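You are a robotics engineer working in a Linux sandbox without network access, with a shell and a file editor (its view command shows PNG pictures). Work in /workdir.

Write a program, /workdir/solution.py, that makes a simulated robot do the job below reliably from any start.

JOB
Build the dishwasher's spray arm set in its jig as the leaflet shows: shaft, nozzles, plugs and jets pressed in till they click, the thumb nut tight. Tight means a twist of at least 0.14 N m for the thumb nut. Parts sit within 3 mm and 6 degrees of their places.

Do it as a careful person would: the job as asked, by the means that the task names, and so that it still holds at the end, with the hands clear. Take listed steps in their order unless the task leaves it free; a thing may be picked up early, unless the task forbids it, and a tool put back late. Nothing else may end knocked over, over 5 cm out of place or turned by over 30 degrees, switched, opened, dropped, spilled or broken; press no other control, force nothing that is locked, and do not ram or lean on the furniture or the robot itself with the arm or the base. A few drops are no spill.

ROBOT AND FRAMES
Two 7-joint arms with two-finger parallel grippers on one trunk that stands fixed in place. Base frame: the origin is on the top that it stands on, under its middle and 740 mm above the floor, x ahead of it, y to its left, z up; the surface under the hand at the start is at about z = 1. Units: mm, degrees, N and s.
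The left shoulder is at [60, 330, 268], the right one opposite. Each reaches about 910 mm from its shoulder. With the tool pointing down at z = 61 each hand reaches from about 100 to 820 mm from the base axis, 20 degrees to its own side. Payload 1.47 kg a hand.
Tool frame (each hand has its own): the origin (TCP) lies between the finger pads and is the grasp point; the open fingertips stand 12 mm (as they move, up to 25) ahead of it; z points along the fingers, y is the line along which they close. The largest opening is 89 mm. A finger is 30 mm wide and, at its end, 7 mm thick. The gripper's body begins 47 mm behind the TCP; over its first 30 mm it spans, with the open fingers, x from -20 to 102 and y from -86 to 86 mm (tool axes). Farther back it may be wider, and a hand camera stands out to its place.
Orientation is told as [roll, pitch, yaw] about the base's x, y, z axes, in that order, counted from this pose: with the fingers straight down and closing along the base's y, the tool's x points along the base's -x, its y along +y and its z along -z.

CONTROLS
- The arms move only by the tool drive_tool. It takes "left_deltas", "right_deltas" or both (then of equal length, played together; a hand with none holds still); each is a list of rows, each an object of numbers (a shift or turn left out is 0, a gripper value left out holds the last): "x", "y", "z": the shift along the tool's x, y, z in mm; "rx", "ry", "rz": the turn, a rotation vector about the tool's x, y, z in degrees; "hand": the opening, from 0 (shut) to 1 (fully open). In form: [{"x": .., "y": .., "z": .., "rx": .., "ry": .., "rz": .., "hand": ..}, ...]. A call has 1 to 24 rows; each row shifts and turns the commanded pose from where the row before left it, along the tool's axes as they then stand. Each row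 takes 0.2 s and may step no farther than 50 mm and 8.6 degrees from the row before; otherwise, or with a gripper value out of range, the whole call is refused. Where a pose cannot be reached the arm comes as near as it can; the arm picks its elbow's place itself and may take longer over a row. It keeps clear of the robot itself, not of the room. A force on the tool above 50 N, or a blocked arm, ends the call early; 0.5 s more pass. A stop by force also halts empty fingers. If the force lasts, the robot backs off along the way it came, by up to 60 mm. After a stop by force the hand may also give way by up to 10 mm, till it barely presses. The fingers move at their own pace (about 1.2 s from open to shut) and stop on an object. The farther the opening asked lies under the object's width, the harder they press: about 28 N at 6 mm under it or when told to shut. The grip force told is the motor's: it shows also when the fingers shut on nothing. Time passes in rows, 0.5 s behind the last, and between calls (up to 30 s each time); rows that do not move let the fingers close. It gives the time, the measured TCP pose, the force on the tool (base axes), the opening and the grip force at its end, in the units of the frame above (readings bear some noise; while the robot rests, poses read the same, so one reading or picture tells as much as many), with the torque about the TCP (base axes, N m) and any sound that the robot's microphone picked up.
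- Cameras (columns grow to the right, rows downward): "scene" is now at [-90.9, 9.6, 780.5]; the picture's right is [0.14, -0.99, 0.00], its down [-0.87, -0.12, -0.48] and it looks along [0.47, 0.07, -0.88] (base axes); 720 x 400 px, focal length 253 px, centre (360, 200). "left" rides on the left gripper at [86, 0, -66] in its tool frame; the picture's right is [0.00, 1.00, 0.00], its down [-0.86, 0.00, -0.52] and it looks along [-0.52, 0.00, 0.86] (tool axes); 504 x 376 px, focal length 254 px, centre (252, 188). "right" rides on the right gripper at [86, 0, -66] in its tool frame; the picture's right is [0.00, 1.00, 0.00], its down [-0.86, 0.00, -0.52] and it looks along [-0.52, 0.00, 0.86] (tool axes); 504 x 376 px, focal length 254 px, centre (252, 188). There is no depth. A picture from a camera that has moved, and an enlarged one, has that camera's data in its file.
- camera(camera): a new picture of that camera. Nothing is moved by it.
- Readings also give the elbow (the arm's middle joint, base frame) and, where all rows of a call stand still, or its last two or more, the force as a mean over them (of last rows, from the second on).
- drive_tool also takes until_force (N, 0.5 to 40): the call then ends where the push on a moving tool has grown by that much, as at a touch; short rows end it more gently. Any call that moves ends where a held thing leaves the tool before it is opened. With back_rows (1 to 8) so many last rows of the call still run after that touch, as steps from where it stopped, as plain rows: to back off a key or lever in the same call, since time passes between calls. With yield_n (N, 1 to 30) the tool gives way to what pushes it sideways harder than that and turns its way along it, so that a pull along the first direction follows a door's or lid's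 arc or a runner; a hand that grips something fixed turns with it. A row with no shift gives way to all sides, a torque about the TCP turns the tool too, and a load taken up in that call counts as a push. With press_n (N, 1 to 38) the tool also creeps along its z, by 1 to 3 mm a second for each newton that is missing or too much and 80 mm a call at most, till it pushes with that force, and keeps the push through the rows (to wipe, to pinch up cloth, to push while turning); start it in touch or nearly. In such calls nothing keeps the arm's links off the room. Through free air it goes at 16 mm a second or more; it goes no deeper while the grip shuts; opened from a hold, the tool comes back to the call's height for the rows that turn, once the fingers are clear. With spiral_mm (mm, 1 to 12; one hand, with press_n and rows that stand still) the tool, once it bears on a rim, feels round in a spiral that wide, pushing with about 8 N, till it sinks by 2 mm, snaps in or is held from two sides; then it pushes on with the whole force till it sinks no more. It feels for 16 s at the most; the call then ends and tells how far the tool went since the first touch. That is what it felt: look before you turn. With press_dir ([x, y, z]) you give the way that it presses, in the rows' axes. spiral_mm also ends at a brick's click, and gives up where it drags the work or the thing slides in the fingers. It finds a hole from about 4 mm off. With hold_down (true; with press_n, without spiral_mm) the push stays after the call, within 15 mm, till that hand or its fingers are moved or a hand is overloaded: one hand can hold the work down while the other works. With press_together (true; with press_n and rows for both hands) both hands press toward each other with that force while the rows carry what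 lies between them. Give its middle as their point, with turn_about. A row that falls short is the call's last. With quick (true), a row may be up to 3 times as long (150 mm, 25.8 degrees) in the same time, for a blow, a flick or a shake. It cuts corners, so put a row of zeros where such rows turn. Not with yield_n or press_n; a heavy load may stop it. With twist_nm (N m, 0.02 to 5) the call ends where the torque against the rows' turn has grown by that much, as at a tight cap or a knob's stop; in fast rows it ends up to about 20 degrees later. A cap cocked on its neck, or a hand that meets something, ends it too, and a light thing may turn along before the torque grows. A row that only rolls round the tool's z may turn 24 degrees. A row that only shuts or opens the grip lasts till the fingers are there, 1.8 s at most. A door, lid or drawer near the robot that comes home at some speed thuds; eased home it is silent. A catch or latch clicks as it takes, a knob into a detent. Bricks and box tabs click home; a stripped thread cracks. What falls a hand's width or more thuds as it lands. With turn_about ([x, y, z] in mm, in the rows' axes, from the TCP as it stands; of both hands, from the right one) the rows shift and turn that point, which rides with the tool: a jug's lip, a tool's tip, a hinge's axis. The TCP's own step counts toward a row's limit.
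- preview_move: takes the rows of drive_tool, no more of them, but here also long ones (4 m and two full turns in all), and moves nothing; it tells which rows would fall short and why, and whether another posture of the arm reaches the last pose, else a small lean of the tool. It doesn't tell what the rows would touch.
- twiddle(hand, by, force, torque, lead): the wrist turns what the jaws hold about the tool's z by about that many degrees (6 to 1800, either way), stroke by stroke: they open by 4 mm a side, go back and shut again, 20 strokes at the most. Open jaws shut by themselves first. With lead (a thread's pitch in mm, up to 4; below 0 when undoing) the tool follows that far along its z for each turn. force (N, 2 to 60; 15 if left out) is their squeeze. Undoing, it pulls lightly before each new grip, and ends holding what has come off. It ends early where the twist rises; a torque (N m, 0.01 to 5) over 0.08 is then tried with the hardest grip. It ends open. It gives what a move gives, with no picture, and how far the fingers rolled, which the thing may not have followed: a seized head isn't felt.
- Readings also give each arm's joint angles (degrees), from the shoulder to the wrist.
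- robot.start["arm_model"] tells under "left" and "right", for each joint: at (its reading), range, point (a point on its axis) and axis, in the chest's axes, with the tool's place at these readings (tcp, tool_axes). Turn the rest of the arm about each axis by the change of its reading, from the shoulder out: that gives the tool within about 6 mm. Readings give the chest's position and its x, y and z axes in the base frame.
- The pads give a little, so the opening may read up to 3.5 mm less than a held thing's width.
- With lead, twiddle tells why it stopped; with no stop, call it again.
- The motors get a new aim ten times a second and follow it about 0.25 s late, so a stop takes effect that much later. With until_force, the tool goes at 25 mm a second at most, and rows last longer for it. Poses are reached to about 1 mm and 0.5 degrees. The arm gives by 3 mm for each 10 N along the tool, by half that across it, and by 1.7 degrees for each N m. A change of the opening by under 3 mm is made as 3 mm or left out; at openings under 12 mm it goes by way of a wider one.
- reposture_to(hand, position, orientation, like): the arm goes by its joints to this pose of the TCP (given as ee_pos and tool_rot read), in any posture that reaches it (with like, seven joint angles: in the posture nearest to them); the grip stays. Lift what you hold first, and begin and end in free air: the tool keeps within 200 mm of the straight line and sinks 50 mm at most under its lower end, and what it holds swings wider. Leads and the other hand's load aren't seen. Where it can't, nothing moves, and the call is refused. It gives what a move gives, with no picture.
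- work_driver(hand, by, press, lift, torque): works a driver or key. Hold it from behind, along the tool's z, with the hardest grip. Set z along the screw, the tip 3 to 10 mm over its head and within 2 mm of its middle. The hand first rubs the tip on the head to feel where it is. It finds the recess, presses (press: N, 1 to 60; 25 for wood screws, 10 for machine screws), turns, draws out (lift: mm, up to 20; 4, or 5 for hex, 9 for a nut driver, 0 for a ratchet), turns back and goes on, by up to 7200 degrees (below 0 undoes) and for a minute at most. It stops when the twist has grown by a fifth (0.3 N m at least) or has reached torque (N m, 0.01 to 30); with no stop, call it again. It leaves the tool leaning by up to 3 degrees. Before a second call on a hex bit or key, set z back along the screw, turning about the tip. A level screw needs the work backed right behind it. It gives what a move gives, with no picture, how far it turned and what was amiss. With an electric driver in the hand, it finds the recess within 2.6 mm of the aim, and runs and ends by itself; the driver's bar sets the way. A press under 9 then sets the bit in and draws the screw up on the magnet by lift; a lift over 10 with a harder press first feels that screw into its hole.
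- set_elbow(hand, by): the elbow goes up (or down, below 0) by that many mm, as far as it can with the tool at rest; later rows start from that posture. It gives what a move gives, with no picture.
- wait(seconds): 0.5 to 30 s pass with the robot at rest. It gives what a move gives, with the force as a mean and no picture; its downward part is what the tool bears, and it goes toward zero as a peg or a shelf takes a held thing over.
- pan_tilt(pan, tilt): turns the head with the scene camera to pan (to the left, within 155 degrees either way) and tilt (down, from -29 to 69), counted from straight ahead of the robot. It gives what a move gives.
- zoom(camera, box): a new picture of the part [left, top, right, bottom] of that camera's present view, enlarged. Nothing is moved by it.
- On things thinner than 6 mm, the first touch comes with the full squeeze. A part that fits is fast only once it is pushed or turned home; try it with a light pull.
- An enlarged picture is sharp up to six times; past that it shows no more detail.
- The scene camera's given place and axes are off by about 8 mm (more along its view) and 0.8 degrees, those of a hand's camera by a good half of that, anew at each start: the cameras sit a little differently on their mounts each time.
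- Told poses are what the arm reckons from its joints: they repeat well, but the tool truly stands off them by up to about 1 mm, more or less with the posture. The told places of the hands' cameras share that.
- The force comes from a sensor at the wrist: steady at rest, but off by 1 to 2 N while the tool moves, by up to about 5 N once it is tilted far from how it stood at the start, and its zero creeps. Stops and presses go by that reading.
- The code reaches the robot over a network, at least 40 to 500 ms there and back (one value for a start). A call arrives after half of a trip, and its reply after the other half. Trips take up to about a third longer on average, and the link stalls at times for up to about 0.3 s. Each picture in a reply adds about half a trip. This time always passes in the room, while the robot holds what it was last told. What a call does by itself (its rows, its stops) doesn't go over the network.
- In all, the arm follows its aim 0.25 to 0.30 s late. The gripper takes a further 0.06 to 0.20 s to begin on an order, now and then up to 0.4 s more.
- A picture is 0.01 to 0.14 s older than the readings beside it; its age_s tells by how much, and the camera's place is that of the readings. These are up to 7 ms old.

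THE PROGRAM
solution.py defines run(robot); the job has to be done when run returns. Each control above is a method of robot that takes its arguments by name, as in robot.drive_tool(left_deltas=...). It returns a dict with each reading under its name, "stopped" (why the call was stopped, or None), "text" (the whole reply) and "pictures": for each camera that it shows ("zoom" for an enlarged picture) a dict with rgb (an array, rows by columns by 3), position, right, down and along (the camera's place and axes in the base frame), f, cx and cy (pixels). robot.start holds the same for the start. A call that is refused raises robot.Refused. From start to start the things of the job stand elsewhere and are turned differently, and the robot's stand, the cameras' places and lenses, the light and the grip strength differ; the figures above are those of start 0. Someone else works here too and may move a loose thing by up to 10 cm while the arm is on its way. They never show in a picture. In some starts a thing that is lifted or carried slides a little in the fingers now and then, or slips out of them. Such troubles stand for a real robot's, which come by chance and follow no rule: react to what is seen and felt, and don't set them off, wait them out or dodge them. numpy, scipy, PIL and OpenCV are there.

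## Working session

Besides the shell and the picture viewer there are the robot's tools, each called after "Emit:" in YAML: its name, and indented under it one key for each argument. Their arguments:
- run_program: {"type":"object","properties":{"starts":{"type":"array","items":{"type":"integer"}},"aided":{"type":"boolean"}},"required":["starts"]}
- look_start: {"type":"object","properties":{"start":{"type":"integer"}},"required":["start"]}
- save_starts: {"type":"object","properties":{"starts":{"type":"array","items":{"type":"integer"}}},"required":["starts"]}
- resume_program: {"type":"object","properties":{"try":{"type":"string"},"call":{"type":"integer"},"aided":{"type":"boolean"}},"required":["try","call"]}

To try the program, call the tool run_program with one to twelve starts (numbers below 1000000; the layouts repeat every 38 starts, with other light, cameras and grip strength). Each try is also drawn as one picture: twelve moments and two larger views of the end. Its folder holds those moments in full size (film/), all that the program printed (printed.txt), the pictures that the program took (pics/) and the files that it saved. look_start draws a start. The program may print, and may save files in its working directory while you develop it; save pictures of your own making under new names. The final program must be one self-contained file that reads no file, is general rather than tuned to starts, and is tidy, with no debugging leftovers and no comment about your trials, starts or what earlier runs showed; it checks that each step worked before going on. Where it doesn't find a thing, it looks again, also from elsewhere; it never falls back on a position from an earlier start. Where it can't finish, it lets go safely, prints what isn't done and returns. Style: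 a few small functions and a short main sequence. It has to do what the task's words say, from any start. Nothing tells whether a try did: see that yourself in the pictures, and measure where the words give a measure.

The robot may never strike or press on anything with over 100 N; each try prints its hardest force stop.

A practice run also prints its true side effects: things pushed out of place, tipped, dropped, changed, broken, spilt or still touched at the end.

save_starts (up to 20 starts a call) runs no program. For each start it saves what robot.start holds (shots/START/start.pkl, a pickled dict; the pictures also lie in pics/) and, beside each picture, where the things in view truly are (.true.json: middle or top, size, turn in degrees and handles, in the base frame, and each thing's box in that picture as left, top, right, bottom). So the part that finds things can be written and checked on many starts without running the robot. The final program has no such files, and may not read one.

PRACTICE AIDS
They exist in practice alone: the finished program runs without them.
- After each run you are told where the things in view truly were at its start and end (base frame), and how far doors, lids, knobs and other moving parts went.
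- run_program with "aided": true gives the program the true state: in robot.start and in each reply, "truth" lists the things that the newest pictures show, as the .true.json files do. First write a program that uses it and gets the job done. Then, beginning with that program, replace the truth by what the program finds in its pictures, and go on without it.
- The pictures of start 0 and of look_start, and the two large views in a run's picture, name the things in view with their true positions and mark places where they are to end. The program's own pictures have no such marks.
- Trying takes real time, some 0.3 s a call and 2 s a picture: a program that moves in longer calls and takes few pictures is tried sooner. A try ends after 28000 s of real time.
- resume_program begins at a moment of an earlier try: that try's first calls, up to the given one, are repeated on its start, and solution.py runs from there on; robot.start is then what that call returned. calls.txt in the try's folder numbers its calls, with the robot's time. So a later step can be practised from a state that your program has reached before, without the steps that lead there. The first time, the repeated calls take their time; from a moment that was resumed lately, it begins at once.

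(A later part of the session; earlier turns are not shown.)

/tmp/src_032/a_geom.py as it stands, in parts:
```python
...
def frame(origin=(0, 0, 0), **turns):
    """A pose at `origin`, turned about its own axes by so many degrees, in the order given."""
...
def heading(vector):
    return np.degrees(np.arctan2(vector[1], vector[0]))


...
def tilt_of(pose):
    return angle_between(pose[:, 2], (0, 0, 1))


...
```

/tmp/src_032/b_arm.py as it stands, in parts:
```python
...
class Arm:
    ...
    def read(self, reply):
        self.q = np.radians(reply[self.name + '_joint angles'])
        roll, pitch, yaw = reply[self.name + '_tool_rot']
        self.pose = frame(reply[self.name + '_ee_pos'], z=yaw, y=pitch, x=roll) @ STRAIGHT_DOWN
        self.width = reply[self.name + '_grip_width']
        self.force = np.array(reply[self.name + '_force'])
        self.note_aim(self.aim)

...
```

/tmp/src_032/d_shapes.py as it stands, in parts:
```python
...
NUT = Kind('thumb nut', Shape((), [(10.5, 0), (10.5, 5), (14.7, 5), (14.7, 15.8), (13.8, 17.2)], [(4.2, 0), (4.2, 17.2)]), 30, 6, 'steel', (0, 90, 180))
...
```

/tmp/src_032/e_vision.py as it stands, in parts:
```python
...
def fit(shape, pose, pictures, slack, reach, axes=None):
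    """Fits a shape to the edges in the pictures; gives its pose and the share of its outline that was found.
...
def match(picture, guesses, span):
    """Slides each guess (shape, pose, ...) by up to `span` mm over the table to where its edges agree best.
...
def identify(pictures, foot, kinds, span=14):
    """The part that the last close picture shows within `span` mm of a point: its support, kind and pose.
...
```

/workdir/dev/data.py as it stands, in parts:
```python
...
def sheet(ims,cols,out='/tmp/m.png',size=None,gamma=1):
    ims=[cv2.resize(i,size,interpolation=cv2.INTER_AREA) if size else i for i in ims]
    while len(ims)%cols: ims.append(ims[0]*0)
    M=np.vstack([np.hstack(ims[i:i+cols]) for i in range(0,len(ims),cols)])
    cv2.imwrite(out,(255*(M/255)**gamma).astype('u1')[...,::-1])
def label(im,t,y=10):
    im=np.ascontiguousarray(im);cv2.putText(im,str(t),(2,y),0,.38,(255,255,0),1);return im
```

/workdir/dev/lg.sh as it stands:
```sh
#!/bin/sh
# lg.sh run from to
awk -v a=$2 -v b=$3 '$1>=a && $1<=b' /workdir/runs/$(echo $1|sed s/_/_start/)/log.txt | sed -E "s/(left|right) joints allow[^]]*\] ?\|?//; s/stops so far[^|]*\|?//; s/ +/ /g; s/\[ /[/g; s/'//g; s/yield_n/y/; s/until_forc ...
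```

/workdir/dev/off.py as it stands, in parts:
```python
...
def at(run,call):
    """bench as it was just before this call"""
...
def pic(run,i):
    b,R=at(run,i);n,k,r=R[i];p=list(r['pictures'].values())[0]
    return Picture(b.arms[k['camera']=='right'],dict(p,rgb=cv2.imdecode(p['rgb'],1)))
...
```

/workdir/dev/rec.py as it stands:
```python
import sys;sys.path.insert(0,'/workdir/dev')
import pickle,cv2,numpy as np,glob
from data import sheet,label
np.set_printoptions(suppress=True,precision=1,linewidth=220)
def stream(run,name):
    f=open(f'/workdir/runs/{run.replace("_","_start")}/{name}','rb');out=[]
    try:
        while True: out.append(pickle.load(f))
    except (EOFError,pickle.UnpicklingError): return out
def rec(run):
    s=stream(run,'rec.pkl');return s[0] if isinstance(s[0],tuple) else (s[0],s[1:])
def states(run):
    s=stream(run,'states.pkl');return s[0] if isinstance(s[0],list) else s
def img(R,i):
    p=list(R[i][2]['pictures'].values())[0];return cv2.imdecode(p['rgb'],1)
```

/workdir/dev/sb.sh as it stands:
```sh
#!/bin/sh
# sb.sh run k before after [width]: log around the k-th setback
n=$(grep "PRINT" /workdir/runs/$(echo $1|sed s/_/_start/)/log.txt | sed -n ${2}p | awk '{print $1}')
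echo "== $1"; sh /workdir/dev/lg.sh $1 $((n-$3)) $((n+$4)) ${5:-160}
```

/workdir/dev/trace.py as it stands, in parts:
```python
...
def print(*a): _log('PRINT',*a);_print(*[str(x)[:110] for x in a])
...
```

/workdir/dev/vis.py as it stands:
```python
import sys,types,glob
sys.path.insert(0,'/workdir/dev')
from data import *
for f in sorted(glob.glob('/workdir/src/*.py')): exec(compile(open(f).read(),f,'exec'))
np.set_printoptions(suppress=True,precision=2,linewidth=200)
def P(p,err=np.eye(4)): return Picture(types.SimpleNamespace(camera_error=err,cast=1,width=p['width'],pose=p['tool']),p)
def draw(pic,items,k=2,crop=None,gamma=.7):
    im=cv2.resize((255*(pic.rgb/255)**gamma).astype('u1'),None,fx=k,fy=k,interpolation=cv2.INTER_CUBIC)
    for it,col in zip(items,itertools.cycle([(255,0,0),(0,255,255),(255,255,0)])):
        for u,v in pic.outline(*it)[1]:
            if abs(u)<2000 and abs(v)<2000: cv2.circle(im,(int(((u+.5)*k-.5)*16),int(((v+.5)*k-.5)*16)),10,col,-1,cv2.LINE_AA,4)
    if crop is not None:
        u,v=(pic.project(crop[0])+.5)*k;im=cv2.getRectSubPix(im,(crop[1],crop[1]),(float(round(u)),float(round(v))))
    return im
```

Emit:
run_program:
  starts: [23,25,26,28,33,36,37,11,14,51,56,44]
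  aided: true

```text
start 23: the program ran to its end; ended at 1310 s after 632 calls; force stops 0; side effects: none; picture: runs/032_start23/film.png
truly, at the start (base frame, mm): seal ring middle [332.0, -358.0, 6.0], turned 110.0 degrees; bearing bush middle [528.0, -484.0, 7.0], turned 148.0 degrees; spacer sleeve middle [561.0, -359.0, 12.0], turned -82.0 degrees; wash arm middle [227.0, -58.0, 12.0], turned -91.0 degrees; rinse arm middle [516.0, 127.0, 10.0], turned 88.0 degrees; arm shaft middle [623.0, -365.0, 62.0], turned 153.0 degrees; flush plug middle [611.0, 194.0, 11.0], turned -114.0 degrees; flush plug middle [290.0, 333.0, 13.0], turned 74.0 degrees; wash nozzle middle [400.0, 361.0, 11.0], turned 69.0 degrees; wash nozzle middle [299.0, 163.0, 13.0], turned -119.0 degrees; wash nozzle middle [467.0, -1.0, 13.0], turned -23.0 degrees; wash nozzle middle [449.0, 117.0, 13.0], turned 25.0 degrees; rinse jet middle [288.0, -254.0, 13.0], turned 177.0 degrees; rinse jet middle [261.0, -345.0, 13.0], turned 7.0 degrees; rinse jet middle [511.0, -298.0, 13.0], turned -165.0 degrees; rinse jet middle [582.0, -422.0, 11.0], turned 96.0 degrees
truly, at the end (base frame, mm): bearing bush middle [370.0, -70.0, 117.0], turned -107.0 degrees; spacer sleeve middle [369.0, -70.0, 84.0], turned -80.0 degrees; wash arm middle [369.0, -71.0, 62.0], turned -90.0 degrees; rinse arm middle [369.0, -70.0, 104.0], turned 90.0 degrees; arm shaft middle [369.0, -70.0, 76.0], turned -180.0 degrees; flush plug middle [368.0, 96.0, 75.0], turned 88.0 degrees; wash nozzle middle [369.0, 54.0, 75.0], turned 39.0 degrees; wash nozzle middle [369.0, -156.0, 76.0], turned -179.0 degrees; wash nozzle middle [369.0, -26.0, 75.0], turned 23.0 degrees; wash nozzle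 middle [369.0, 14.0, 75.0], turned 42.0 degrees; wash nozzle middle [369.0, -116.0, 75.0], turned 53.0 degrees; rinse jet middle [368.0, 5.0, 115.0], turned 20.0 degrees; thumb nut middle [369.0, -70.0, 132.0], turned 2.0 degrees
Setback: no arm reaches there
real 3012 cpu 171 MB 293

start 25: the program ran to its end; ended at 1248 s after 629 calls; force stops 0; side effects: none; picture: runs/032_start25/film.png
truly, at the start (base frame, mm): seal ring middle [357.0, -97.0, 6.0], turned -150.0 degrees; bearing bush middle [157.0, 37.0, 5.0], turned 153.0 degrees; bearing bush middle [627.0, -107.0, 5.0], turned -77.0 degrees; spacer sleeve middle [119.0, -31.0, 12.0], turned -50.0 degrees; wash arm middle [275.0, 231.0, 12.0], turned -87.0 degrees; rinse arm middle [456.0, 143.0, 10.0], turned -88.0 degrees; arm shaft middle [285.0, -28.0, 64.0], turned -123.0 degrees; flush plug middle [349.0, 645.0, 13.0], turned -102.0 degrees; flush plug middle [512.0, 476.0, 13.0], turned -6.0 degrees; wash nozzle middle [530.0, 526.0, 13.0], turned -132.0 degrees; wash nozzle middle [257.0, 507.0, 13.0], turned -34.0 degrees; rinse jet middle [550.0, -230.0, 11.0], turned 129.0 degrees; rinse jet middle [296.0, -103.0, 13.0], turned -55.0 degrees; rinse jet middle [520.0, -36.0, 13.0], turned 137.0 degrees; rinse jet middle [343.0, -45.0, 13.0], turned 120.0 degrees; thumb nut middle [145.0, -145.0, 9.0], turned 158.0 degrees
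truly, at the end (base frame, mm): bearing bush middle [369.0, 230.0, 117.0], turned 42.0 degrees; spacer sleeve middle [369.0, 230.0, 84.0], turned 23.0 degrees; wash arm middle [369.0, 231.0, 62.0], turned -90.0 degrees; rinse arm middle [369.0, 230.0, 104.0], turned -90.0 degrees; arm shaft middle [369.0, 230.0, 76.0], turned -90.0 degrees; flush plug middle [370.0, 398.0, 75.0], turned -117.0 degrees; flush plug middle [369.0, 64.0, 75.0], turned -81.0 degrees; wash nozzle middle [369.0, 316.0, 75.0], turned -49.0 degrees; wash nozzle middle [369.0, 276.0, 75.0], turned -66.0 degrees; wash nozzle middle [369.0, 356.0, 75.0], turned -144.0 degrees; rinse jet middle [368.0, 395.0, 115.0], turned -52.0 degrees; rinse jet middle [368.0, 305.0, 115.0], turned 5.0 degrees; rinse jet middle [369.0, 65.0, 115.0], turned 77.0 degrees; rinse jet middle [369.0, 155.0, 115.0], turned 121.0 degrees; thumb nut middle [369.0, 230.0, 132.0], turned -127.0 degrees
Setback: the wash arm slipped out of the fingers
real 3154 cpu 158 MB 380

start 26: the program ran to its end; ended at 1231 s after 643 calls; force stops 0; side effects: none; picture: runs/032_start26/film.png
truly, at the start (base frame, mm): seal ring middle [241.0, -363.0, 6.0], turned 104.0 degrees; bearing bush middle [266.0, -253.0, 7.0], turned -35.0 degrees; bearing bush middle [595.0, -323.0, 5.0], turned -156.0 degrees; spacer sleeve middle [514.0, -290.0, 14.0], turned -137.0 degrees; wash arm middle [175.0, 30.0, 11.0], turned -81.0 degrees; rinse arm middle [503.0, 33.0, 10.0], turned -91.0 degrees; arm shaft middle [406.0, -233.0, 64.0], turned 176.0 degrees; flush plug middle [601.0, 279.0, 11.0], turned 70.0 degrees; flush plug middle [449.0, 259.0, 13.0], turned 161.0 degrees; wash nozzle middle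 [334.0, 443.0, 13.0], turned 68.0 degrees; wash nozzle middle [289.0, 90.0, 13.0], turned 88.0 degrees; wash nozzle middle [401.0, 441.0, 13.0], turned -70.0 degrees; wash nozzle middle [446.0, 13.0, 13.0], turned 160.0 degrees; wash nozzle middle [324.0, 286.0, 13.0], turned -147.0 degrees; rinse jet middle [313.0, -255.0, 13.0], turned 26.0 degrees; rinse jet middle [456.0, -207.0, 13.0], turned -174.0 degrees
truly, at the end (base frame, mm): bearing bush middle [369.0, 30.0, 117.0], turned -68.0 degrees; spacer sleeve middle [369.0, 30.0, 84.0], turned -138.0 degrees; wash arm middle [368.0, 31.0, 62.0], turned -90.0 degrees; rinse arm middle [368.0, 31.0, 104.0], turned -90.0 degrees; arm shaft middle [369.0, 30.0, 76.0], turned 179.0 degrees; flush plug middle [368.0, 198.0, 75.0], turned -50.0 degrees; flush plug middle [369.0, -136.0, 75.0], turned 132.0 degrees; wash nozzle middle [369.0, -94.0, 75.0], turned -53.0 degrees; wash nozzle middle [368.0, 76.0, 75.0], turned 118.0 degrees; wash nozzle middle [368.0, 116.0, 75.0], turned -114.0 degrees; wash nozzle middle [368.0, 156.0, 75.0], turned 155.0 degrees; wash nozzle middle [368.0, -54.0, 75.0], turned -53.0 degrees; wash nozzle middle [368.0, -14.0, 75.0], turned -117.0 degrees; rinse jet middle [368.0, 106.0, 115.0], turned 87.0 degrees; rinse jet middle [369.0, -134.0, 115.0], turned -160.0 degrees; rinse jet middle [369.0, -44.0, 115.0], turned -84.0 degrees
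Setback: the fingers missed the nozzle
Setback: no arm reaches there
real 3116 cpu 167 MB 292

start 28: the program ran to its end; ended at 1291 s after 667 calls; force stops 0; side effects: none; picture: runs/032_start28/film.png
truly, at the start (base frame, mm): bearing bush middle [527.0, -338.0, 7.0], turned -107.0 degrees; bearing bush middle [432.0, -389.0, 7.0], turned -15.0 degrees; spacer sleeve middle [259.0, -417.0, 14.0], turned 46.0 degrees; wash arm middle [281.0, -112.0, 12.0], turned 88.0 degrees; rinse arm middle [478.0, -70.0, 10.0], turned -90.0 degrees; arm shaft middle [486.0, -394.0, 64.0], turned -38.0 degrees; flush plug middle [524.0, 173.0, 13.0], turned 95.0 degrees; wash nozzle middle [519.0, 130.0, 13.0], turned 19.0 degrees; rinse jet middle [575.0, -298.0, 11.0], turned 78.0 degrees; rinse jet middle [417.0, -333.0, 13.0], turned 59.0 degrees; rinse jet middle [387.0, -405.0, 13.0], turned -97.0 degrees; leaflet middle [650.0, -54.0, 133.0], turned -90.0 degrees; spray arm jig middle [370.0, -70.0, 55.0], turned -90.0 degrees; nozzle holder middle [379.0, 250.0, 10.0], turned -90.0 degrees; jet holder middle [380.0, -462.0, 10.0], turned -90.0 degrees
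truly, at the end (base frame, mm): bearing bush middle [369.0, -70.0, 117.0], turned -74.0 degrees; spacer sleeve middle [369.0, -70.0, 84.0], turned 91.0 degrees; wash arm middle [368.0, -71.0, 62.0], turned 90.0 degrees; rinse arm middle [369.0, -70.0, 104.0], turned -90.0 degrees; arm shaft middle [369.0, -70.0, 76.0], turned 0.0 degrees; wash nozzle middle [368.0, -26.0, 75.0], turned 56.0 degrees; thumb nut middle [369.0, -70.0, 132.0], turned 168.0 degrees
Setback: the fingers missed the bush
real 3230 cpu 189 MB 291

start 33: the program ran to its end; ended at 1147 s after 638 calls; force stops 0; side effects: none; picture: runs/032_start33/film.png
truly, at the start (base frame, mm): seal ring middle [245.0, 106.0, 6.0], turned 98.0 degrees; bearing bush middle [81.0, 70.0, 5.0], turned 128.0 degrees; bearing bush middle [536.0, 61.0, 7.0], turned -99.0 degrees; spacer sleeve middle [516.0, -116.0, 14.0], turned -15.0 degrees; wash arm middle [171.0, 443.0, 10.0], turned 97.0 degrees; rinse arm middle [449.0, 302.0, 10.0], turned -90.0 degrees; arm shaft middle [296.0, 301.0, 64.0], turned -85.0 degrees; flush plug middle [182.0, 662.0, 11.0], turned -180.0 degrees; flush plug middle [134.0, 680.0, 11.0], turned -75.0 degrees; wash nozzle middle [583.0, 613.0, 11.0], turned 3.0 degrees; wash nozzle middle [356.0, 733.0, 13.0], turned 8.0 degrees; wash nozzle middle [253.0, 612.0, 13.0], turned -55.0 degrees; wash nozzle middle [265.0, 384.0, 13.0], turned -87.0 degrees; wash nozzle middle [538.0, 662.0, 13.0], turned 121.0 degrees; rinse jet middle [575.0, 37.0, 11.0], turned -70.0 degrees; rinse jet middle [522.0, 13.0, 13.0], turned -158.0 degrees
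truly, at the end (base frame, mm): bearing bush middle [369.0, 330.0, 117.0], turned -172.0 degrees; spacer sleeve middle [369.0, 330.0, 84.0], turned 18.0 degrees; wash arm middle [368.0, 331.0, 62.0], turned 90.0 degrees; rinse arm middle [368.0, 330.0, 104.0], turned -90.0 degrees; arm shaft middle [369.0, 330.0, 76.0], turned -89.0 degrees; flush plug middle [368.0, 164.0, 75.0], turned 90.0 degrees; wash nozzle middle [368.0, 376.0, 75.0], turned -26.0 degrees; rinse jet middle [368.0, 495.0, 115.0], turned 51.0 degrees; rinse jet middle [368.0, 405.0, 115.0], turned -113.0 degrees; rinse jet middle [369.0, 165.0, 115.0], turned 43.0 degrees; rinse jet middle [369.0, 255.0, 115.0], turned -176.0 degrees; thumb nut middle [369.0, 330.0, 132.0], turned -169.0 degrees
Setback: no arm reaches there
Setback: the nozzle slipped out of the fingers
real 2902 cpu 167 MB 361

start 36: the program ran to its end; ended at 1139 s after 647 calls; force stops 0; side effects: none; picture: runs/032_start36/film.png
truly, at the start (base frame, mm): seal ring middle [569.0, 36.0, 4.0], turned 94.0 degrees; bearing bush middle [258.0, 102.0, 7.0], turned 101.0 degrees; bearing bush middle [511.0, 113.0, 7.0], turned -128.0 degrees; spacer sleeve middle [403.0, 157.0, 14.0], turned 79.0 degrees; wash arm middle [203.0, 379.0, 12.0], turned 90.0 degrees; rinse arm middle [472.0, 464.0, 10.0], turned -86.0 degrees; arm shaft middle [139.0, 131.0, 62.0], turned -61.0 degrees; flush plug middle [273.0, 866.0, 11.0], turned 82.0 degrees; flush plug middle [125.0, 621.0, 11.0], turned 162.0 degrees; wash nozzle middle [524.0, 811.0, 13.0], turned -92.0 degrees; wash nozzle middle [389.0, 689.0, 13.0], turned 0.0 degrees; wash nozzle middle [266.0, 581.0, 13.0], turned 164.0 degrees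; wash nozzle middle [237.0, 658.0, 13.0], turned 9.0 degrees; wash nozzle middle [292.0, 640.0, 13.0], turned 96.0 degrees; wash nozzle middle [275.0, 370.0, 13.0], turned -77.0 degrees; rinse jet middle [348.0, 106.0, 13.0], turned -68.0 degrees
truly, at the end (base frame, mm): bearing bush middle [369.0, 430.0, 117.0], turned -126.0 degrees; wash arm middle [368.0, 429.0, 62.0], turned 90.0 degrees; rinse arm middle [368.0, 429.0, 104.0], turned -90.0 degrees; arm shaft middle [369.0, 430.0, 76.0], turned 92.0 degrees; rinse jet middle [368.0, 504.0, 115.0], turned -25.0 degrees; rinse jet middle [369.0, 264.0, 115.0], turned 7.0 degrees; rinse jet middle [369.0, 354.0, 115.0], turned -164.0 degrees; thumb nut middle [369.0, 430.0, 132.0], turned 135.0 degrees
Setback: the fingers missed the seal ring
real 3009 cpu 188 MB 407

start 37: the program ran to its end; ended at 2870 s after 1589 calls; force stops 0; side effects: none; picture: runs/032_start37/film.png
truly, at the start (base frame, mm): seal ring middle [591.0, -316.0, 4.0], turned -75.0 degrees; bearing bush middle [481.0, -274.0, 7.0], turned 3.0 degrees; spacer sleeve middle [356.0, -237.0, 14.0], turned -18.0 degrees; wash arm middle [273.0, 46.0, 12.0], turned -90.0 degrees; rinse arm middle [487.0, -6.0, 10.0], turned -91.0 degrees; arm shaft middle [606.0, -249.0, 62.0], turned -39.0 degrees; flush plug middle [565.0, 442.0, 11.0], turned 162.0 degrees; wash nozzle middle [427.0, 279.0, 13.0], turned 20.0 degrees; wash nozzle middle [438.0, 89.0, 13.0], turned -158.0 degrees; wash nozzle middle [440.0, 236.0, 13.0], turned 156.0 degrees; rinse jet middle [524.0, -411.0, 13.0], turned 86.0 degrees; rinse jet middle [360.0, -307.0, 13.0], turned 46.0 degrees; leaflet middle [646.0, 30.0, 133.0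], turned -90.0 degrees; spray arm jig middle [369.0, 30.0, 55.0], turned -90.0 degrees; jet holder middle [380.0, -362.0, 10.0], turned -90.0 degrees; nozzle holder middle [379.0, 350.0, 10.0], turned -90.0 degrees
truly, at the end (base frame, mm): wash arm middle [369.0, 29.0, 62.0], turned -90.0 degrees; rinse arm middle [370.0, 29.0, 104.0], turned -90.0 degrees; flush plug middle [368.0, 196.0, 75.0], turned 146.0 degrees; thumb nut middle [209.0, -198.0, 10.0], turned 85.0 degrees
Setback: the fingers missed the jet
Setback: the fingers missed the jet
Setback: the fingers missed the jet
Setback: the fingers missed the jet
Setback: the thumb nut is not where it was seen
Setback: the thumb nut is not where it was seen
Setback: the thumb nut is not where it was seen
Setback: the thumb nut is not where it was seen
Setback: the thumb nut is not where it was seen
Setback: the thumb nut is not where it was seen
Setback: the thumb nut is not where it was seen
Setback: the thumb nut is not where it was seen
Setback: the thumb nut is not where it was seen
Setback: the thumb nut is not where it was seen
Setback: the thumb nut is not where it was seen
Setback: the thumb nut is not where it was seen
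Setback: the thumb nut is not where it was seen
Setback: the thumb nut is not where it was seen
Setback: the thumb nut is not where it was seen
Setback: the thumb nut is not where it was seen
Not done: the thumb nut and the parts after it are not mounted
real 5571 cpu 715 MB 291

start 11: the program ran to its end; ended at 1332 s after 659 calls; force stops 0; side effects: none; picture: runs/032_start11/film.png
truly, at the start (base frame, mm): seal ring middle [104.0, 71.0, 4.0], turned 177.0 degrees; bearing bush middle [196.0, -200.0, 5.0], turned -128.0 degrees; bearing bush middle [563.0, -236.0, 5.0], turned 174.0 degrees; spacer sleeve middle [455.0, -184.0, 14.0], turned 156.0 degrees; wash arm middle [277.0, 128.0, 12.0], turned -93.0 degrees; rinse arm middle [491.0, 97.0, 10.0], turned -92.0 degrees; arm shaft middle [393.0, -159.0, 64.0], turned -142.0 degrees; flush plug middle [186.0, 262.0, 11.0], turned -158.0 degrees; wash nozzle middle [413.0, 495.0, 13.0], turned -165.0 degrees; wash nozzle middle [458.0, 508.0, 13.0], turned 159.0 degrees; wash nozzle middle [323.0, 439.0, 21.0], turned 46.0 degrees; wash nozzle middle [576.0, 461.0, 11.0], turned -116.0 degrees; wash nozzle middle [381.0, 560.0, 11.0], turned -77.0 degrees; rinse jet middle [444.0, 69.0, 13.0], turned 89.0 degrees; thumb nut middle [173.0, 175.0, 9.0], turned -125.0 degrees; nozzle holder middle [392.0, 417.0, 10.0], turned -88.0 degrees
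truly, at the end (base frame, mm): bearing bush middle [369.0, 130.0, 117.0], turned -156.0 degrees; spacer sleeve middle [369.0, 131.0, 84.0], turned -159.0 degrees; wash arm middle [369.0, 131.0, 62.0], turned -90.0 degrees; rinse arm middle [369.0, 130.0, 104.0], turned -90.0 degrees; arm shaft middle [369.0, 130.0, 76.0], turned -180.0 degrees; flush plug middle [371.0, -36.0, 75.0], turned 128.0 degrees; flush plug middle [368.0, 298.0, 75.0], turned -153.0 degrees; wash nozzle middle [369.0, 176.0, 75.0], turned 58.0 degrees; wash nozzle middle [370.0, 46.0, 75.0], turned 114.0 degrees; wash nozzle middle [370.0, 6.0, 75.0], turned -137.0 degrees; rinse jet middle [369.0, -35.0, 115.0], turned 168.0 degrees; rinse jet middle [369.0, 55.0, 115.0], turned 74.0 degrees; rinse jet middle [368.0, 205.0, 115.0], turned -130.0 degrees; thumb nut middle [369.0, 130.0, 132.0], turned -140.0 degrees
real 3273 cpu 185 MB 291

start 14: the program ran to its end; ended at 1395 s after 699 calls; force stops 0; side effects: none; picture: runs/032_start14/film.png
truly, at the start (base frame, mm): seal ring middle [198.0, -177.0, 5.0], turned 36.0 degrees; bearing bush middle [120.0, -98.0, 5.0], turned 106.0 degrees; bearing bush middle [259.0, -157.0, 7.0], turned -80.0 degrees; spacer sleeve middle [323.0, -242.0, 14.0], turned 25.0 degrees; wash arm middle [192.0, 183.0, 11.0], turned 80.0 degrees; rinse arm middle [494.0, 33.0, 10.0], turned -96.0 degrees; arm shaft middle [563.0, -345.0, 63.0], turned -163.0 degrees; flush plug middle [386.0, 471.0, 11.0], turned 139.0 degrees; flush plug middle [283.0, 149.0, 13.0], turned -102.0 degrees; wash nozzle middle [294.0, 467.0, 11.0], turned -128.0 degrees; wash nozzle middle [433.0, 132.0, 13.0], turned -8.0 degrees; wash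 nozzle middle [328.0, 279.0, 13.0], turned -4.0 degrees; wash nozzle middle [601.0, 274.0, 11.0], turned 46.0 degrees; wash nozzle middle [298.0, 503.0, 11.0], turned -92.0 degrees; wash nozzle middle [504.0, 340.0, 13.0], turned 165.0 degrees; rinse jet middle [513.0, -305.0, 13.0], turned 44.0 degrees
truly, at the end (base frame, mm): bearing bush middle [370.0, 30.0, 117.0], turned 39.0 degrees; spacer sleeve middle [369.0, 30.0, 84.0], turned 12.0 degrees; wash arm middle [369.0, 31.0, 62.0], turned 90.0 degrees; rinse arm middle [369.0, 29.0, 104.0], turned -90.0 degrees; arm shaft middle [369.0, 30.0, 76.0], turned -90.0 degrees; flush plug middle [368.0, 198.0, 75.0], turned 48.0 degrees; flush plug middle [369.0, -136.0, 75.0], turned -147.0 degrees; wash nozzle middle [369.0, -94.0, 75.0], turned -150.0 degrees; wash nozzle middle [369.0, 76.0, 75.0], turned -67.0 degrees; wash nozzle middle [369.0, -54.0, 75.0], turned 136.0 degrees; rinse jet middle [369.0, 104.0, 115.0], turned -89.0 degrees; thumb nut middle [369.0, 30.0, 132.0], turned -139.0 degrees
Setback: the fingers missed the bush
Setback: the bush slipped out of the fingers
Setback: the bush is not in its seat
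real 3249 cpu 209 MB 292

start 51: the program ran to its end; ended at 1386 s after 734 calls; force stops 0; side effects: none; picture: runs/032_start51/film.png
truly, at the start (base frame, mm): seal ring middle [120.0, -187.0, 4.0], turned 14.0 degrees; bearing bush middle [416.0, -406.0, 7.0], turned 74.0 degrees; bearing bush middle [275.0, -284.0, 7.0], turned -77.0 degrees; spacer sleeve middle [108.0, -70.0, 12.0], turned 80.0 degrees; wash arm middle [227.0, 50.0, 12.0], turned -88.0 degrees; rinse arm middle [401.0, -4.0, 10.0], turned -88.0 degrees; arm shaft middle [229.0, -231.0, 64.0], turned 178.0 degrees; flush plug middle [201.0, 281.0, 13.0], turned -145.0 degrees; flush plug middle [562.0, 343.0, 11.0], turned -83.0 degrees; wash nozzle middle [474.0, 470.0, 11.0], turned -145.0 degrees; wash nozzle middle [511.0, 345.0, 8.0], turned 89.0 degrees; wash nozzle middle [480.0, 292.0, 13.0], turned 126.0 degrees; wash nozzle middle [442.0, 275.0, 13.0], turned 20.0 degrees; wash nozzle middle [560.0, 427.0, 11.0], turned 135.0 degrees; wash nozzle middle [148.0, 333.0, 11.0], turned -144.0 degrees; rinse jet middle [340.0, -255.0, 13.0], turned -126.0 degrees
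truly, at the end (base frame, mm): bearing bush middle [319.0, 31.0, 117.0], turned -133.0 degrees; spacer sleeve middle [319.0, 30.0, 84.0], turned 154.0 degrees; wash arm middle [319.0, 29.0, 62.0], turned -90.0 degrees; rinse arm middle [319.0, 30.0, 104.0], turned -90.0 degrees; arm shaft middle [319.0, 30.0, 76.0], turned -179.0 degrees; flush plug middle [319.0, -138.0, 75.0], turned 110.0 degrees; wash nozzle middle [319.0, -95.0, 75.0], turned 139.0 degrees; wash nozzle middle [318.0, 75.0, 75.0], turned 66.0 degrees; rinse jet middle [319.0, -135.0, 115.0], turned 2.0 degrees; rinse jet middle [319.0, 195.0, 115.0], turned -144.0 degrees; rinse jet middle [319.0, 105.0, 115.0], turned -75.0 degrees; thumb nut middle [319.0, 30.0, 132.0], turned -73.0 degrees
Setback: the jet slipped out of the fingers
real 3253 cpu 227 MB 353

start 56: the program ran to its end; ended at 1547 s after 738 calls; force stops 0; side effects: none; picture: runs/032_start56/film.png
truly, at the start (base frame, mm): seal ring middle [635.0, -173.0, 4.0], turned -78.0 degrees; bearing bush middle [148.0, -236.0, 5.0], turned 130.0 degrees; bearing bush middle [443.0, -127.0, 7.0], turned -89.0 degrees; spacer sleeve middle [238.0, -163.0, 14.0], turned 136.0 degrees; wash arm middle [266.0, 160.0, 12.0], turned 95.0 degrees; rinse arm middle [468.0, 214.0, 10.0], turned 90.0 degrees; arm shaft middle [591.0, -91.0, 62.0], turned 29.0 degrees; wash nozzle middle [613.0, 431.0, 11.0], turned -165.0 degrees; wash nozzle middle [515.0, 610.0, 11.0], turned -177.0 degrees; wash nozzle middle [518.0, 533.0, 13.0], turned 145.0 degrees; wash nozzle middle [337.0, 601.0, 13.0], turned -142.0 degrees; wash nozzle middle [399.0, 593.0, 13.0], turned 146.0 degrees; rinse jet middle [446.0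, -64.0, 13.0], turned 178.0 degrees; rinse jet middle [324.0, -103.0, 13.0], turned -35.0 degrees; thumb nut middle [527.0, -87.0, 11.0], turned -72.0 degrees; nozzle holder middle [379.0, 500.0, 10.0], turned -90.0 degrees
truly, at the end (base frame, mm): bearing bush middle [369.0, 180.0, 117.0], turned 131.0 degrees; spacer sleeve middle [369.0, 180.0, 84.0], turned -164.0 degrees; wash arm middle [369.0, 179.0, 62.0], turned 90.0 degrees; rinse arm middle [369.0, 181.0, 104.0], turned 90.0 degrees; arm shaft middle [369.0, 180.0, 76.0], turned 90.0 degrees; flush plug middle [370.0, 12.0, 75.0], turned 94.0 degrees; flush plug middle [368.0, 346.0, 75.0], turned -74.0 degrees; wash nozzle middle [368.0, 304.0, 75.0], turned 153.0 degrees; wash nozzle middle [369.0, 224.0, 75.0], turned 142.0 degrees; wash nozzle middle [368.0, 264.0, 75.0], turned 118.0 degrees; rinse jet middle [369.0, 106.0, 115.0], turned 147.0 degrees; rinse jet middle [369.0, 16.0, 115.0], turned -59.0 degrees; rinse jet middle [368.0, 346.0, 115.0], turned 74.0 degrees; rinse jet middle [368.0, 256.0, 115.0], turned 164.0 degrees; thumb nut middle [369.0, 180.0, 132.0], turned -72.0 degrees
Setback: the plug is not where it was seen
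real 3487 cpu 212 MB 293

start 44: the program ran to its end; ended at 1461 s after 739 calls; force stops 0; side effects: none; picture: runs/032_start44/film.png
truly, at the start (base frame, mm): seal ring middle [352.0, -264.0, 6.0], turned 131.0 degrees; bearing bush middle [447.0, -302.0, 7.0], turned -86.0 degrees; bearing bush middle [203.0, -75.0, 6.0], turned -127.0 degrees; spacer sleeve middle [173.0, 29.0, 12.0], turned -1.0 degrees; wash arm middle [261.0, 30.0, 12.0], turned -90.0 degrees; rinse arm middle [444.0, 30.0, 10.0], turned -91.0 degrees; arm shaft middle [629.0, -350.0, 62.0], turned 157.0 degrees; flush plug middle [449.0, 290.0, 13.0], turned -16.0 degrees; flush plug middle [335.0, 282.0, 13.0], turned 154.0 degrees; wash nozzle middle [517.0, 110.0, 13.0], turned -173.0 degrees; wash nozzle middle [185.0, 208.0, 11.0], turned -74.0 degrees; wash nozzle middle [165.0, -8.0, 11.0], turned 43.0 degrees; wash nozzle middle [467.0, 448.0, 13.0], turned -74.0 degrees; wash nozzle middle [505.0, 186.0, 13.0], turned 40.0 degrees; wash nozzle middle [259.0, 433.0, 13.0], turned 35.0 degrees; rinse jet middle [253.0, -389.0, 13.0], turned 52.0 degrees
truly, at the end (base frame, mm): bearing bush middle [370.0, 30.0, 117.0], turned -88.0 degrees; spacer sleeve middle [369.0, 31.0, 84.0], turned 15.0 degrees; wash arm middle [369.0, 31.0, 62.0], turned -90.0 degrees; rinse arm middle [369.0, 29.0, 104.0], turned -90.0 degrees; arm shaft middle [369.0, 30.0, 76.0], turned -178.0 degrees; flush plug middle [369.0, -136.0, 75.0], turned -16.0 degrees; flush plug middle [368.0, 198.0, 75.0], turned 155.0 degrees; wash nozzle middle [368.0, 76.0, 75.0], turned 127.0 degrees; wash nozzle middle [368.0, 116.0, 75.0], turned -133.0 degrees; wash nozzle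 middle [369.0, -54.0, 75.0], turned 12.0 degrees; wash nozzle middle [368.0, 156.0, 75.0], turned -119.0 degrees; wash nozzle middle [369.0, -14.0, 75.0], turned 41.0 degrees; wash nozzle middle [369.0, -94.0, 75.0], turned -99.0 degrees; rinse jet middle [369.0, 104.0, 115.0], turned 49.0 degrees; rinse jet middle [368.0, 194.0, 115.0], turned -157.0 degrees; rinse jet middle [369.0, -46.0, 115.0], turned -169.0 degrees
Setback: no arm reaches there
Setback: the fingers missed the jet
real 3394 cpu 212 MB 356
```

```bash
cd /workdir; grep -n "MOUNT\|PRINT\|STOCK\|DISL" runs/032_start37/log.txt | cut -d: -f2 | tail -32; sh dev/sb.sh 032_37 5 14 45 200 | grep -v " drive "; grep -i "thumb nut\[" runs/032_start37/log.txt | head -3 | cut -c1-220
```

```text
 486  839.4 MOUNT jet (0.0, -75.0, 8.0)
 495  853.5 PRINT Setback
 523  893.0 MOUNT jet (0.0, -165.0, 8.0)
 551  935.7 MOUNT jet (0.0, 75.0, 8.0)
 581  982.3 MOUNT jet (0.0, 165.0, 8.0)
 595 1006.5 PRINT Setback
 614 1039.3 PRINT Setback
 628 1063.8 PRINT Setback
 693 1189.5 MOUNT bush (0.0, 0.0, 98.0)
 729 1259.5 MOUNT thumb nut (0.0, 0.0, 108.0)
 738 1274.4 PRINT Setback
 751 1297.2 PRINT Setback
 765 1323.5 PRINT Setback
 777 1345.1 PRINT Setback
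 789 1365.8 PRINT Setback
 802 1390.3 PRINT Setback
 815 1414.6 PRINT Setback
 885 1540.6 STOCK
1060 1873.2 STOCK
1104 1963.4 PRINT Setback
1118 1990.3 PRINT Setback
1185 2120.5 STOCK
1232 2198.2 PRINT Setback
1245 2223.7 PRINT Setback
1267 2263.0 PRINT Setback
1281 2287.8 PRINT Setback
1350 2415.4 STOCK
1500 2700.5 STOCK
1549 2795.5 PRINT Setback
1572 2835.8 PRINT Setback
1588 2867.4 PRINT Setback
1588 2867.4 PRINT Not done
== 032_37
 729 1259.5 locate True 0.54 0.54 [-1. -0.2 -0. ] r[0. 0. 0.] at [368.6 31.3 112. ]
 729 1259.5 is_in True 0.9 [-0.1 0.5 0.2] r[-0.4 -0.1 -0. ]
 729 1259.5 MOUNT thumb nut (0.0, 0.0, 108.0)
 735 1269.7 refresh left False thumb nut[208 -199 9]t0 [0. 0. 0.]
 738 1274.4 refresh left False thumb nut[208 -199 9]t0 [0. 0. 0.]
 738 1274.4 PRINT Setback: the thumb nut is not where it was seen
 742 1280.9 scan right [230. -257. 239.] pics 2 thumb nut[207 -197 9]t0
 748 1293.3 refresh left False thumb nut[207 -197 9]t0 [0. 0. 0.]
 751 1297.2 refresh left False thumb nut[207 -197 9]t0 [0. 0. 0.]
 751 1297.2 PRINT Setback: the thumb nut is not where it was seen
 756 1305.8 scan right [230. -257. 240.] pics 2 thumb nut[207 -197 9]t0
 762 1318.6 refresh left False thumb nut[207 -197 9]t0 [0. 0. 0.]
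 765 1323.5 refresh left False thumb nut[207 -197 9]t0 [0. 0. 0.]
 765 1323.5 PRINT Setback: the thumb nut is not where it was seen
 768 1328.3 scan left [244. -203. 239.] pics 2 thumb nut[208 -199 9]t0
 773 1337.7 refresh left False thumb nut[208 -199 9]t0 [0. 0. 0.]
 777 1345.1 refresh left False thumb nut[208 -199 9]t0 [0. 0. 0.]
 777 1345.1 PRINT Setback: the thumb nut is not where it was seen
 780 1349.7 scan left [244. -203. 239.] pics 2 thumb nut[208 -199 9]t0
  40   50.9 scan left [ 190. -124.  238.] pics 16 jet holder[ 380 -364   18]t0 bush[ 482 -276    7]t1 sleeve[ 356 -239   14]t1 thumb nut[ 208 -199    9]t0 jet[ 272 -253   12]t0 bush[  77 -212    5]t0 jet[ 287 -292   12]t
 735 1269.7   refresh left False thumb nut[ 208 -199    9]t0 [0. 0. 0.]
 738 1274.4   refresh left False thumb nut[ 208 -199    9]t0 [0. 0. 0.]
```

```bash
cd /workdir && cat > /tmp/c6.py <<'E'
exec(open('dev/off.py').read())
run='032_37';st,R=rec(run);ims=[]
for i in [j for j in range(730,781) if R[j][0]=='zoom'][:12]:
    b,_=at(run,i);p=pic(run,i);pt=np.array([208,-198,9.])
    out=[]
    for z in (0,2):
        s,k,pose=identify([p],np.array([208,-198,z*1.]),[NUT]);out.append(round(float(s),2))
    print(i,R[i][1]['camera'],out,pose is not None and (pose[:3,3],tilt_of(pose)))
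    g=frame((208,-198,1));g=match(p,[(NUT.shape,g)],8)[0][2];q,s2=fit(NUT.shape,g,[p],(3,3,0,6,6,0),2);print('   free tilt',round(s2,2),tilt_of(q).round(1),heading(q[:,2]).round())
    ims.append(label(draw(p,[(NUT.shape,pose)] if pose is not None else [],1.5,(pt,330)),f'{i} {out}'))
sheet(ims,4)
print([t for t in R[734][2]['truth'] if 'nut' in t['name']])
E
python3 /tmp/c6.py; sh dev/lg.sh 032_37 581 693 150 | grep -v "hold\|locate\|home" | head -70
```

```text
734 left [0.34, 0.36] (array([ 209. , -199.7,    2. ]), np.float64(0.8667480598368186))
   free tilt 0.66 9.5 178.0
737 left [0.38, 0.38] (array([ 209.2, -197.4,    2. ]), np.float64(0.6437254546900386))
   free tilt 0.72 10.8 -176.0
741 right [0.51, 0.51] (array([ 207.1, -197.4,    2. ]), np.float64(0.11154087710827534))
   free tilt 0.65 0.9 -128.0
747 left [0.35, 0.36] (array([ 208.9, -199.4,    2. ]), np.float64(0.7749826599761552))
   free tilt 0.65 9.5 177.0
750 left [0.41, 0.39] (array([ 209.4, -198.7,    2. ]), np.float64(0.3972875467638357))
   free tilt 0.67 10.3 175.0
755 right [0.49, 0.48] (array([ 207. , -197.2,    2. ]), np.float64(0.044711743941479025))
   free tilt 0.6 0.7 5.0
761 left [0.34, 0.36] (array([ 208.6, -199.4,    2. ]), np.float64(0.6929330285434498))
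   free tilt 0.69 10.1 176.0
764 left [0.4, 0.38] (array([ 208.7, -198.6,    2. ]), np.float64(0.37875966614233525))
   free tilt 0.7 10.5 177.0
767 left [0.48, 0.48] (array([ 207.9, -199.5,    2. ]), np.float64(0.15578886328304897))
   free tilt 0.6 1.1 173.0
772 left [0.39, 0.44] (array([ 207.7, -198.2,    2. ]), np.float64(1.144830281580333))
   free tilt 0.7 10.3 178.0
776 left [0.4, 0.4] (array([ 209.4, -198.4,    2. ]), np.float64(0.4994550967368348))
   free tilt 0.69 10.5 177.0
779 left [0.52, 0.48] (array([ 207.7, -199.4,    2. ]), np.float64(0.06486881935462871))
   free tilt 0.64 3.7 -84.0
[{'name': 'thumb nut', 'centre': [209.0, -198.0, 10.0], 'size': [30.0, 30.0, 17.0], 'yaw': 85.0, 'tilt': 11, 'foot_top_z': [-1.0, 22.0]}]
 581 982.3 MOUNT jet (0.0, 165.0, 8.0)
 582 985.1 drive r [371. 102. 200.8] [-1. 0.6 150.9] F [-0.4 0.9 -1.2] w 88.8 0 
 586 987.4 scan right [250. -249. 238.] pics 3 jet[222 -262 12]t180
 587 994.1 drive r [250.6 -248.9 238.4] [0. 30.8 119.9] F [-0.2 0.9 -1. ] w 28.0 0 
 590 998.3 refresh right True jet[223 -261 12]t180 [1.7 1.1 -0. ]
 592 1002.6 drive r {uf: 8} [243.1 -260.9 31.1] [0. -39.8 -179.8] F [-0.5 0.6 -1.3] w 28.0 0 
 593 1004.1 drive r [244.8 -261. 31.5] [0. -39.8 -179.8] F [1.4 0.7 1.1] w 6.7 28 
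 594 1005.4 drive r [243.4 -260.8 31. ] [0. -39.9 -179.8] F [0.1 0.3 1.5] w 20.4 0 
 595 1006.5 PRINT Setback: the fingers missed the jet
 597 1011.2 drive l [211.9 330.6 460. ] [0.2 -30.1 179.9] F [-0.9 -0.6 0. ] w 88.8 0 
 604 1014.0 scan left [265. -263. 238.] pics 6 jet[221 -262 12]t180
 606 1027.7 drive r [211.7 -329.9 460.2] [-0.1 -30. -180. ] F [-0.3 0.6 -1.3] w 28.0 0 
 609 1031.0 refresh right True jet[220 -258 12]t180 [-0.8 4.8 -0. ]
 611 1035.5 drive r {uf: 8} [220.2 -237.5 30.8] [0.3 -39.8 -90.3] F [-0.3 1.3 -0.6] w 28.0 0 
 612 1036.9 drive r [220.1 -237.4 31.4] [0.3 -39.9 -90.3] F [-0.9 1.1 1.5] w 6.7 27 
 613 1038.2 drive r [219.8 -237.3 30.8] [0.2 -39.9 -90.2] F [-1.6 0.3 1.2] w 20.7 0 
 614 1039.3 PRINT Setback: the fingers missed the jet
 618 1044.8 scan left [250. -189. 239.] pics 2 jet[220 -263 12]t180
 620 1052.3 drive r [212.2 -330.2 459.6] [0.1 -30. -179.9] F [0. 0.5 -1.6] w 28.0 0 
 623 1055.7 refresh right True jet[220 -258 12]t180 [-0.3 4.4 0. ]
 625 1060.0 drive r {uf: 8} [219.9 -238.1 30.8] [0.2 -40.1 -90.3] F [-0.2 0.8 -0.5] w 28.0 0 
 626 1061.5 drive r [220. -237.9 31.4] [0.2 -40.2 -90.3] F [-0.9 1.1 1.5] w 6.7 27 
 627 1062.7 drive r [219.5 -238.7 30.7] [0.2 -40.2 -90.3] F [-1.7 0.8 0.5] w 20.7 0 
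 628 1063.8 PRINT Setback: the fingers missed the jet
 629 1066.5 drive r [220.2 -203.4 72.6] [0.2 -40.2 -90.3] F [-0.4 0.7 -1.2] w 88.8 0 
 632 1070.0 scan right [250. -317. 239.] pics 2 jet[219 -262 12]t180
 633 1075.1 drive r [249.7 -316.9 238.5] [0.2 30.9 -59.8] F [0.1 1.1 -1.5] w 28.0 0 
 636 1078.4 refresh right True jet[219 -262 12]t180 [0.1 -0. 0. ]
 638 1082.5 drive r {uf: 8} [238.5 -272.8 27.4] [0. 60. -29.9] F [-0.1 0.5 -1.4] w 28.0 0 
 639 1084.0 drive r [238.6 -272.9 27.4] [0. 60. -29.9] F [-0.3 0.7 -1.1] w 13.2 28 
 640 1085.5 PUTDOWN right jet 120
 644 1103.2 drive r {uf: 3} [502.8 -269.8 31.2] [0. -30.1 -60. ] F [-0.3 0.9 -0.5] w 13.2 28 st 21: FORCE
 645 1104.9 drive r [502.8 -269.8 31.3] [0. -30.1 -60. ] F [-0.1 1.1 -0.6] w 22.1 0 
 647 1108.1 drive r [488.7 -246. 83.8] [0. -30.1 -60. ] F [0. 0.8 -1. ] w 28.0 0 
 651 1113.9 refresh right True jet[513 -283 9]t90 [2.7 -0.6 0.1]
 653 1118.1 drive r {uf: 8} [520. -295.7 31.1] [0. -25.9 120.2] F [0.2 1. -1.2] w 28.0 0 
 654 1119.6 drive r [519.9 -295.8 31.2] [0. -25.9 120.1] F [-0.4 0.7 -0.7] w 13.7 28 
 655 1121.0 PUTDOWN right jet 64
 656 1121.0 REFUSED reposture_to it found no way there; nothing moved
 658 1130.0 REFUSED reposture_to it found no way there; nothing moved
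 661 1141.1 drive r {uf: 3} [520.7 -301.9 28.6] [0.1 64.2 -59.8] F [-0.2 1.1 -0.4] w 13.7 28 st 19: FORCE
 662 1142.3 drive r [520.7 -301.8 28.5] [0.1 64.2 -59.8] F [-0.4 0.8 -1. ] w 21.6 0 
 664 1145.9 drive r [545.7 -344.3 57.3] [0.1 64.2 -59.8] F [-0.4 1.1 -1.1] w 27.7 0 
 668 1152.1 refresh right True jet[511 -282 12]t0 [1.5 0.5 -1.9]
 670 1156.1 drive r {uf: 8} [511.5 -282.7 38.9] [-0.1 0. -164.8] F [-0.1 1.1 -0.7] w 27.7 0 
 671 1157.6 drive r [511.6 -282.6 38.8] [-0.1 0. -164.9] F [0.1 1.1 -1.1] w 14.0 28 
 680 1171.7 drive r {uf: 3} [379.9 194.2 148.5] [0. -0.2 179.6] F [-0.3 0.8 -0.2] w 14.0 28 st 20: FORCE
 683 1176.1 HOLE True dabs 1 dz -0.3 sunk 3.2
 690 1185.2 drive r [371.6 194. 140.4] [-1. 0.7 179.7] F [0.9 7. 12.4] w 14.0 28 heard: snap
 691 1186.9 SHOVE True [0 4 0]144.2 [0 4 0]142.1 [-1 2 5]141.9 [-1 2 7]141.8 [-1 3 10]141.7 [-1 3 13]141.6 [1 7 12]140.4 [0 2 0]140.4
 692 1188.2 drive r [372. 193.5 140.9] [-0.9 0.7 179.6] F [0. 1.2 -1.3] w 21.6 0 
 693 1189.5 MOUNT bush (0.0, 0.0, 98.0)
```

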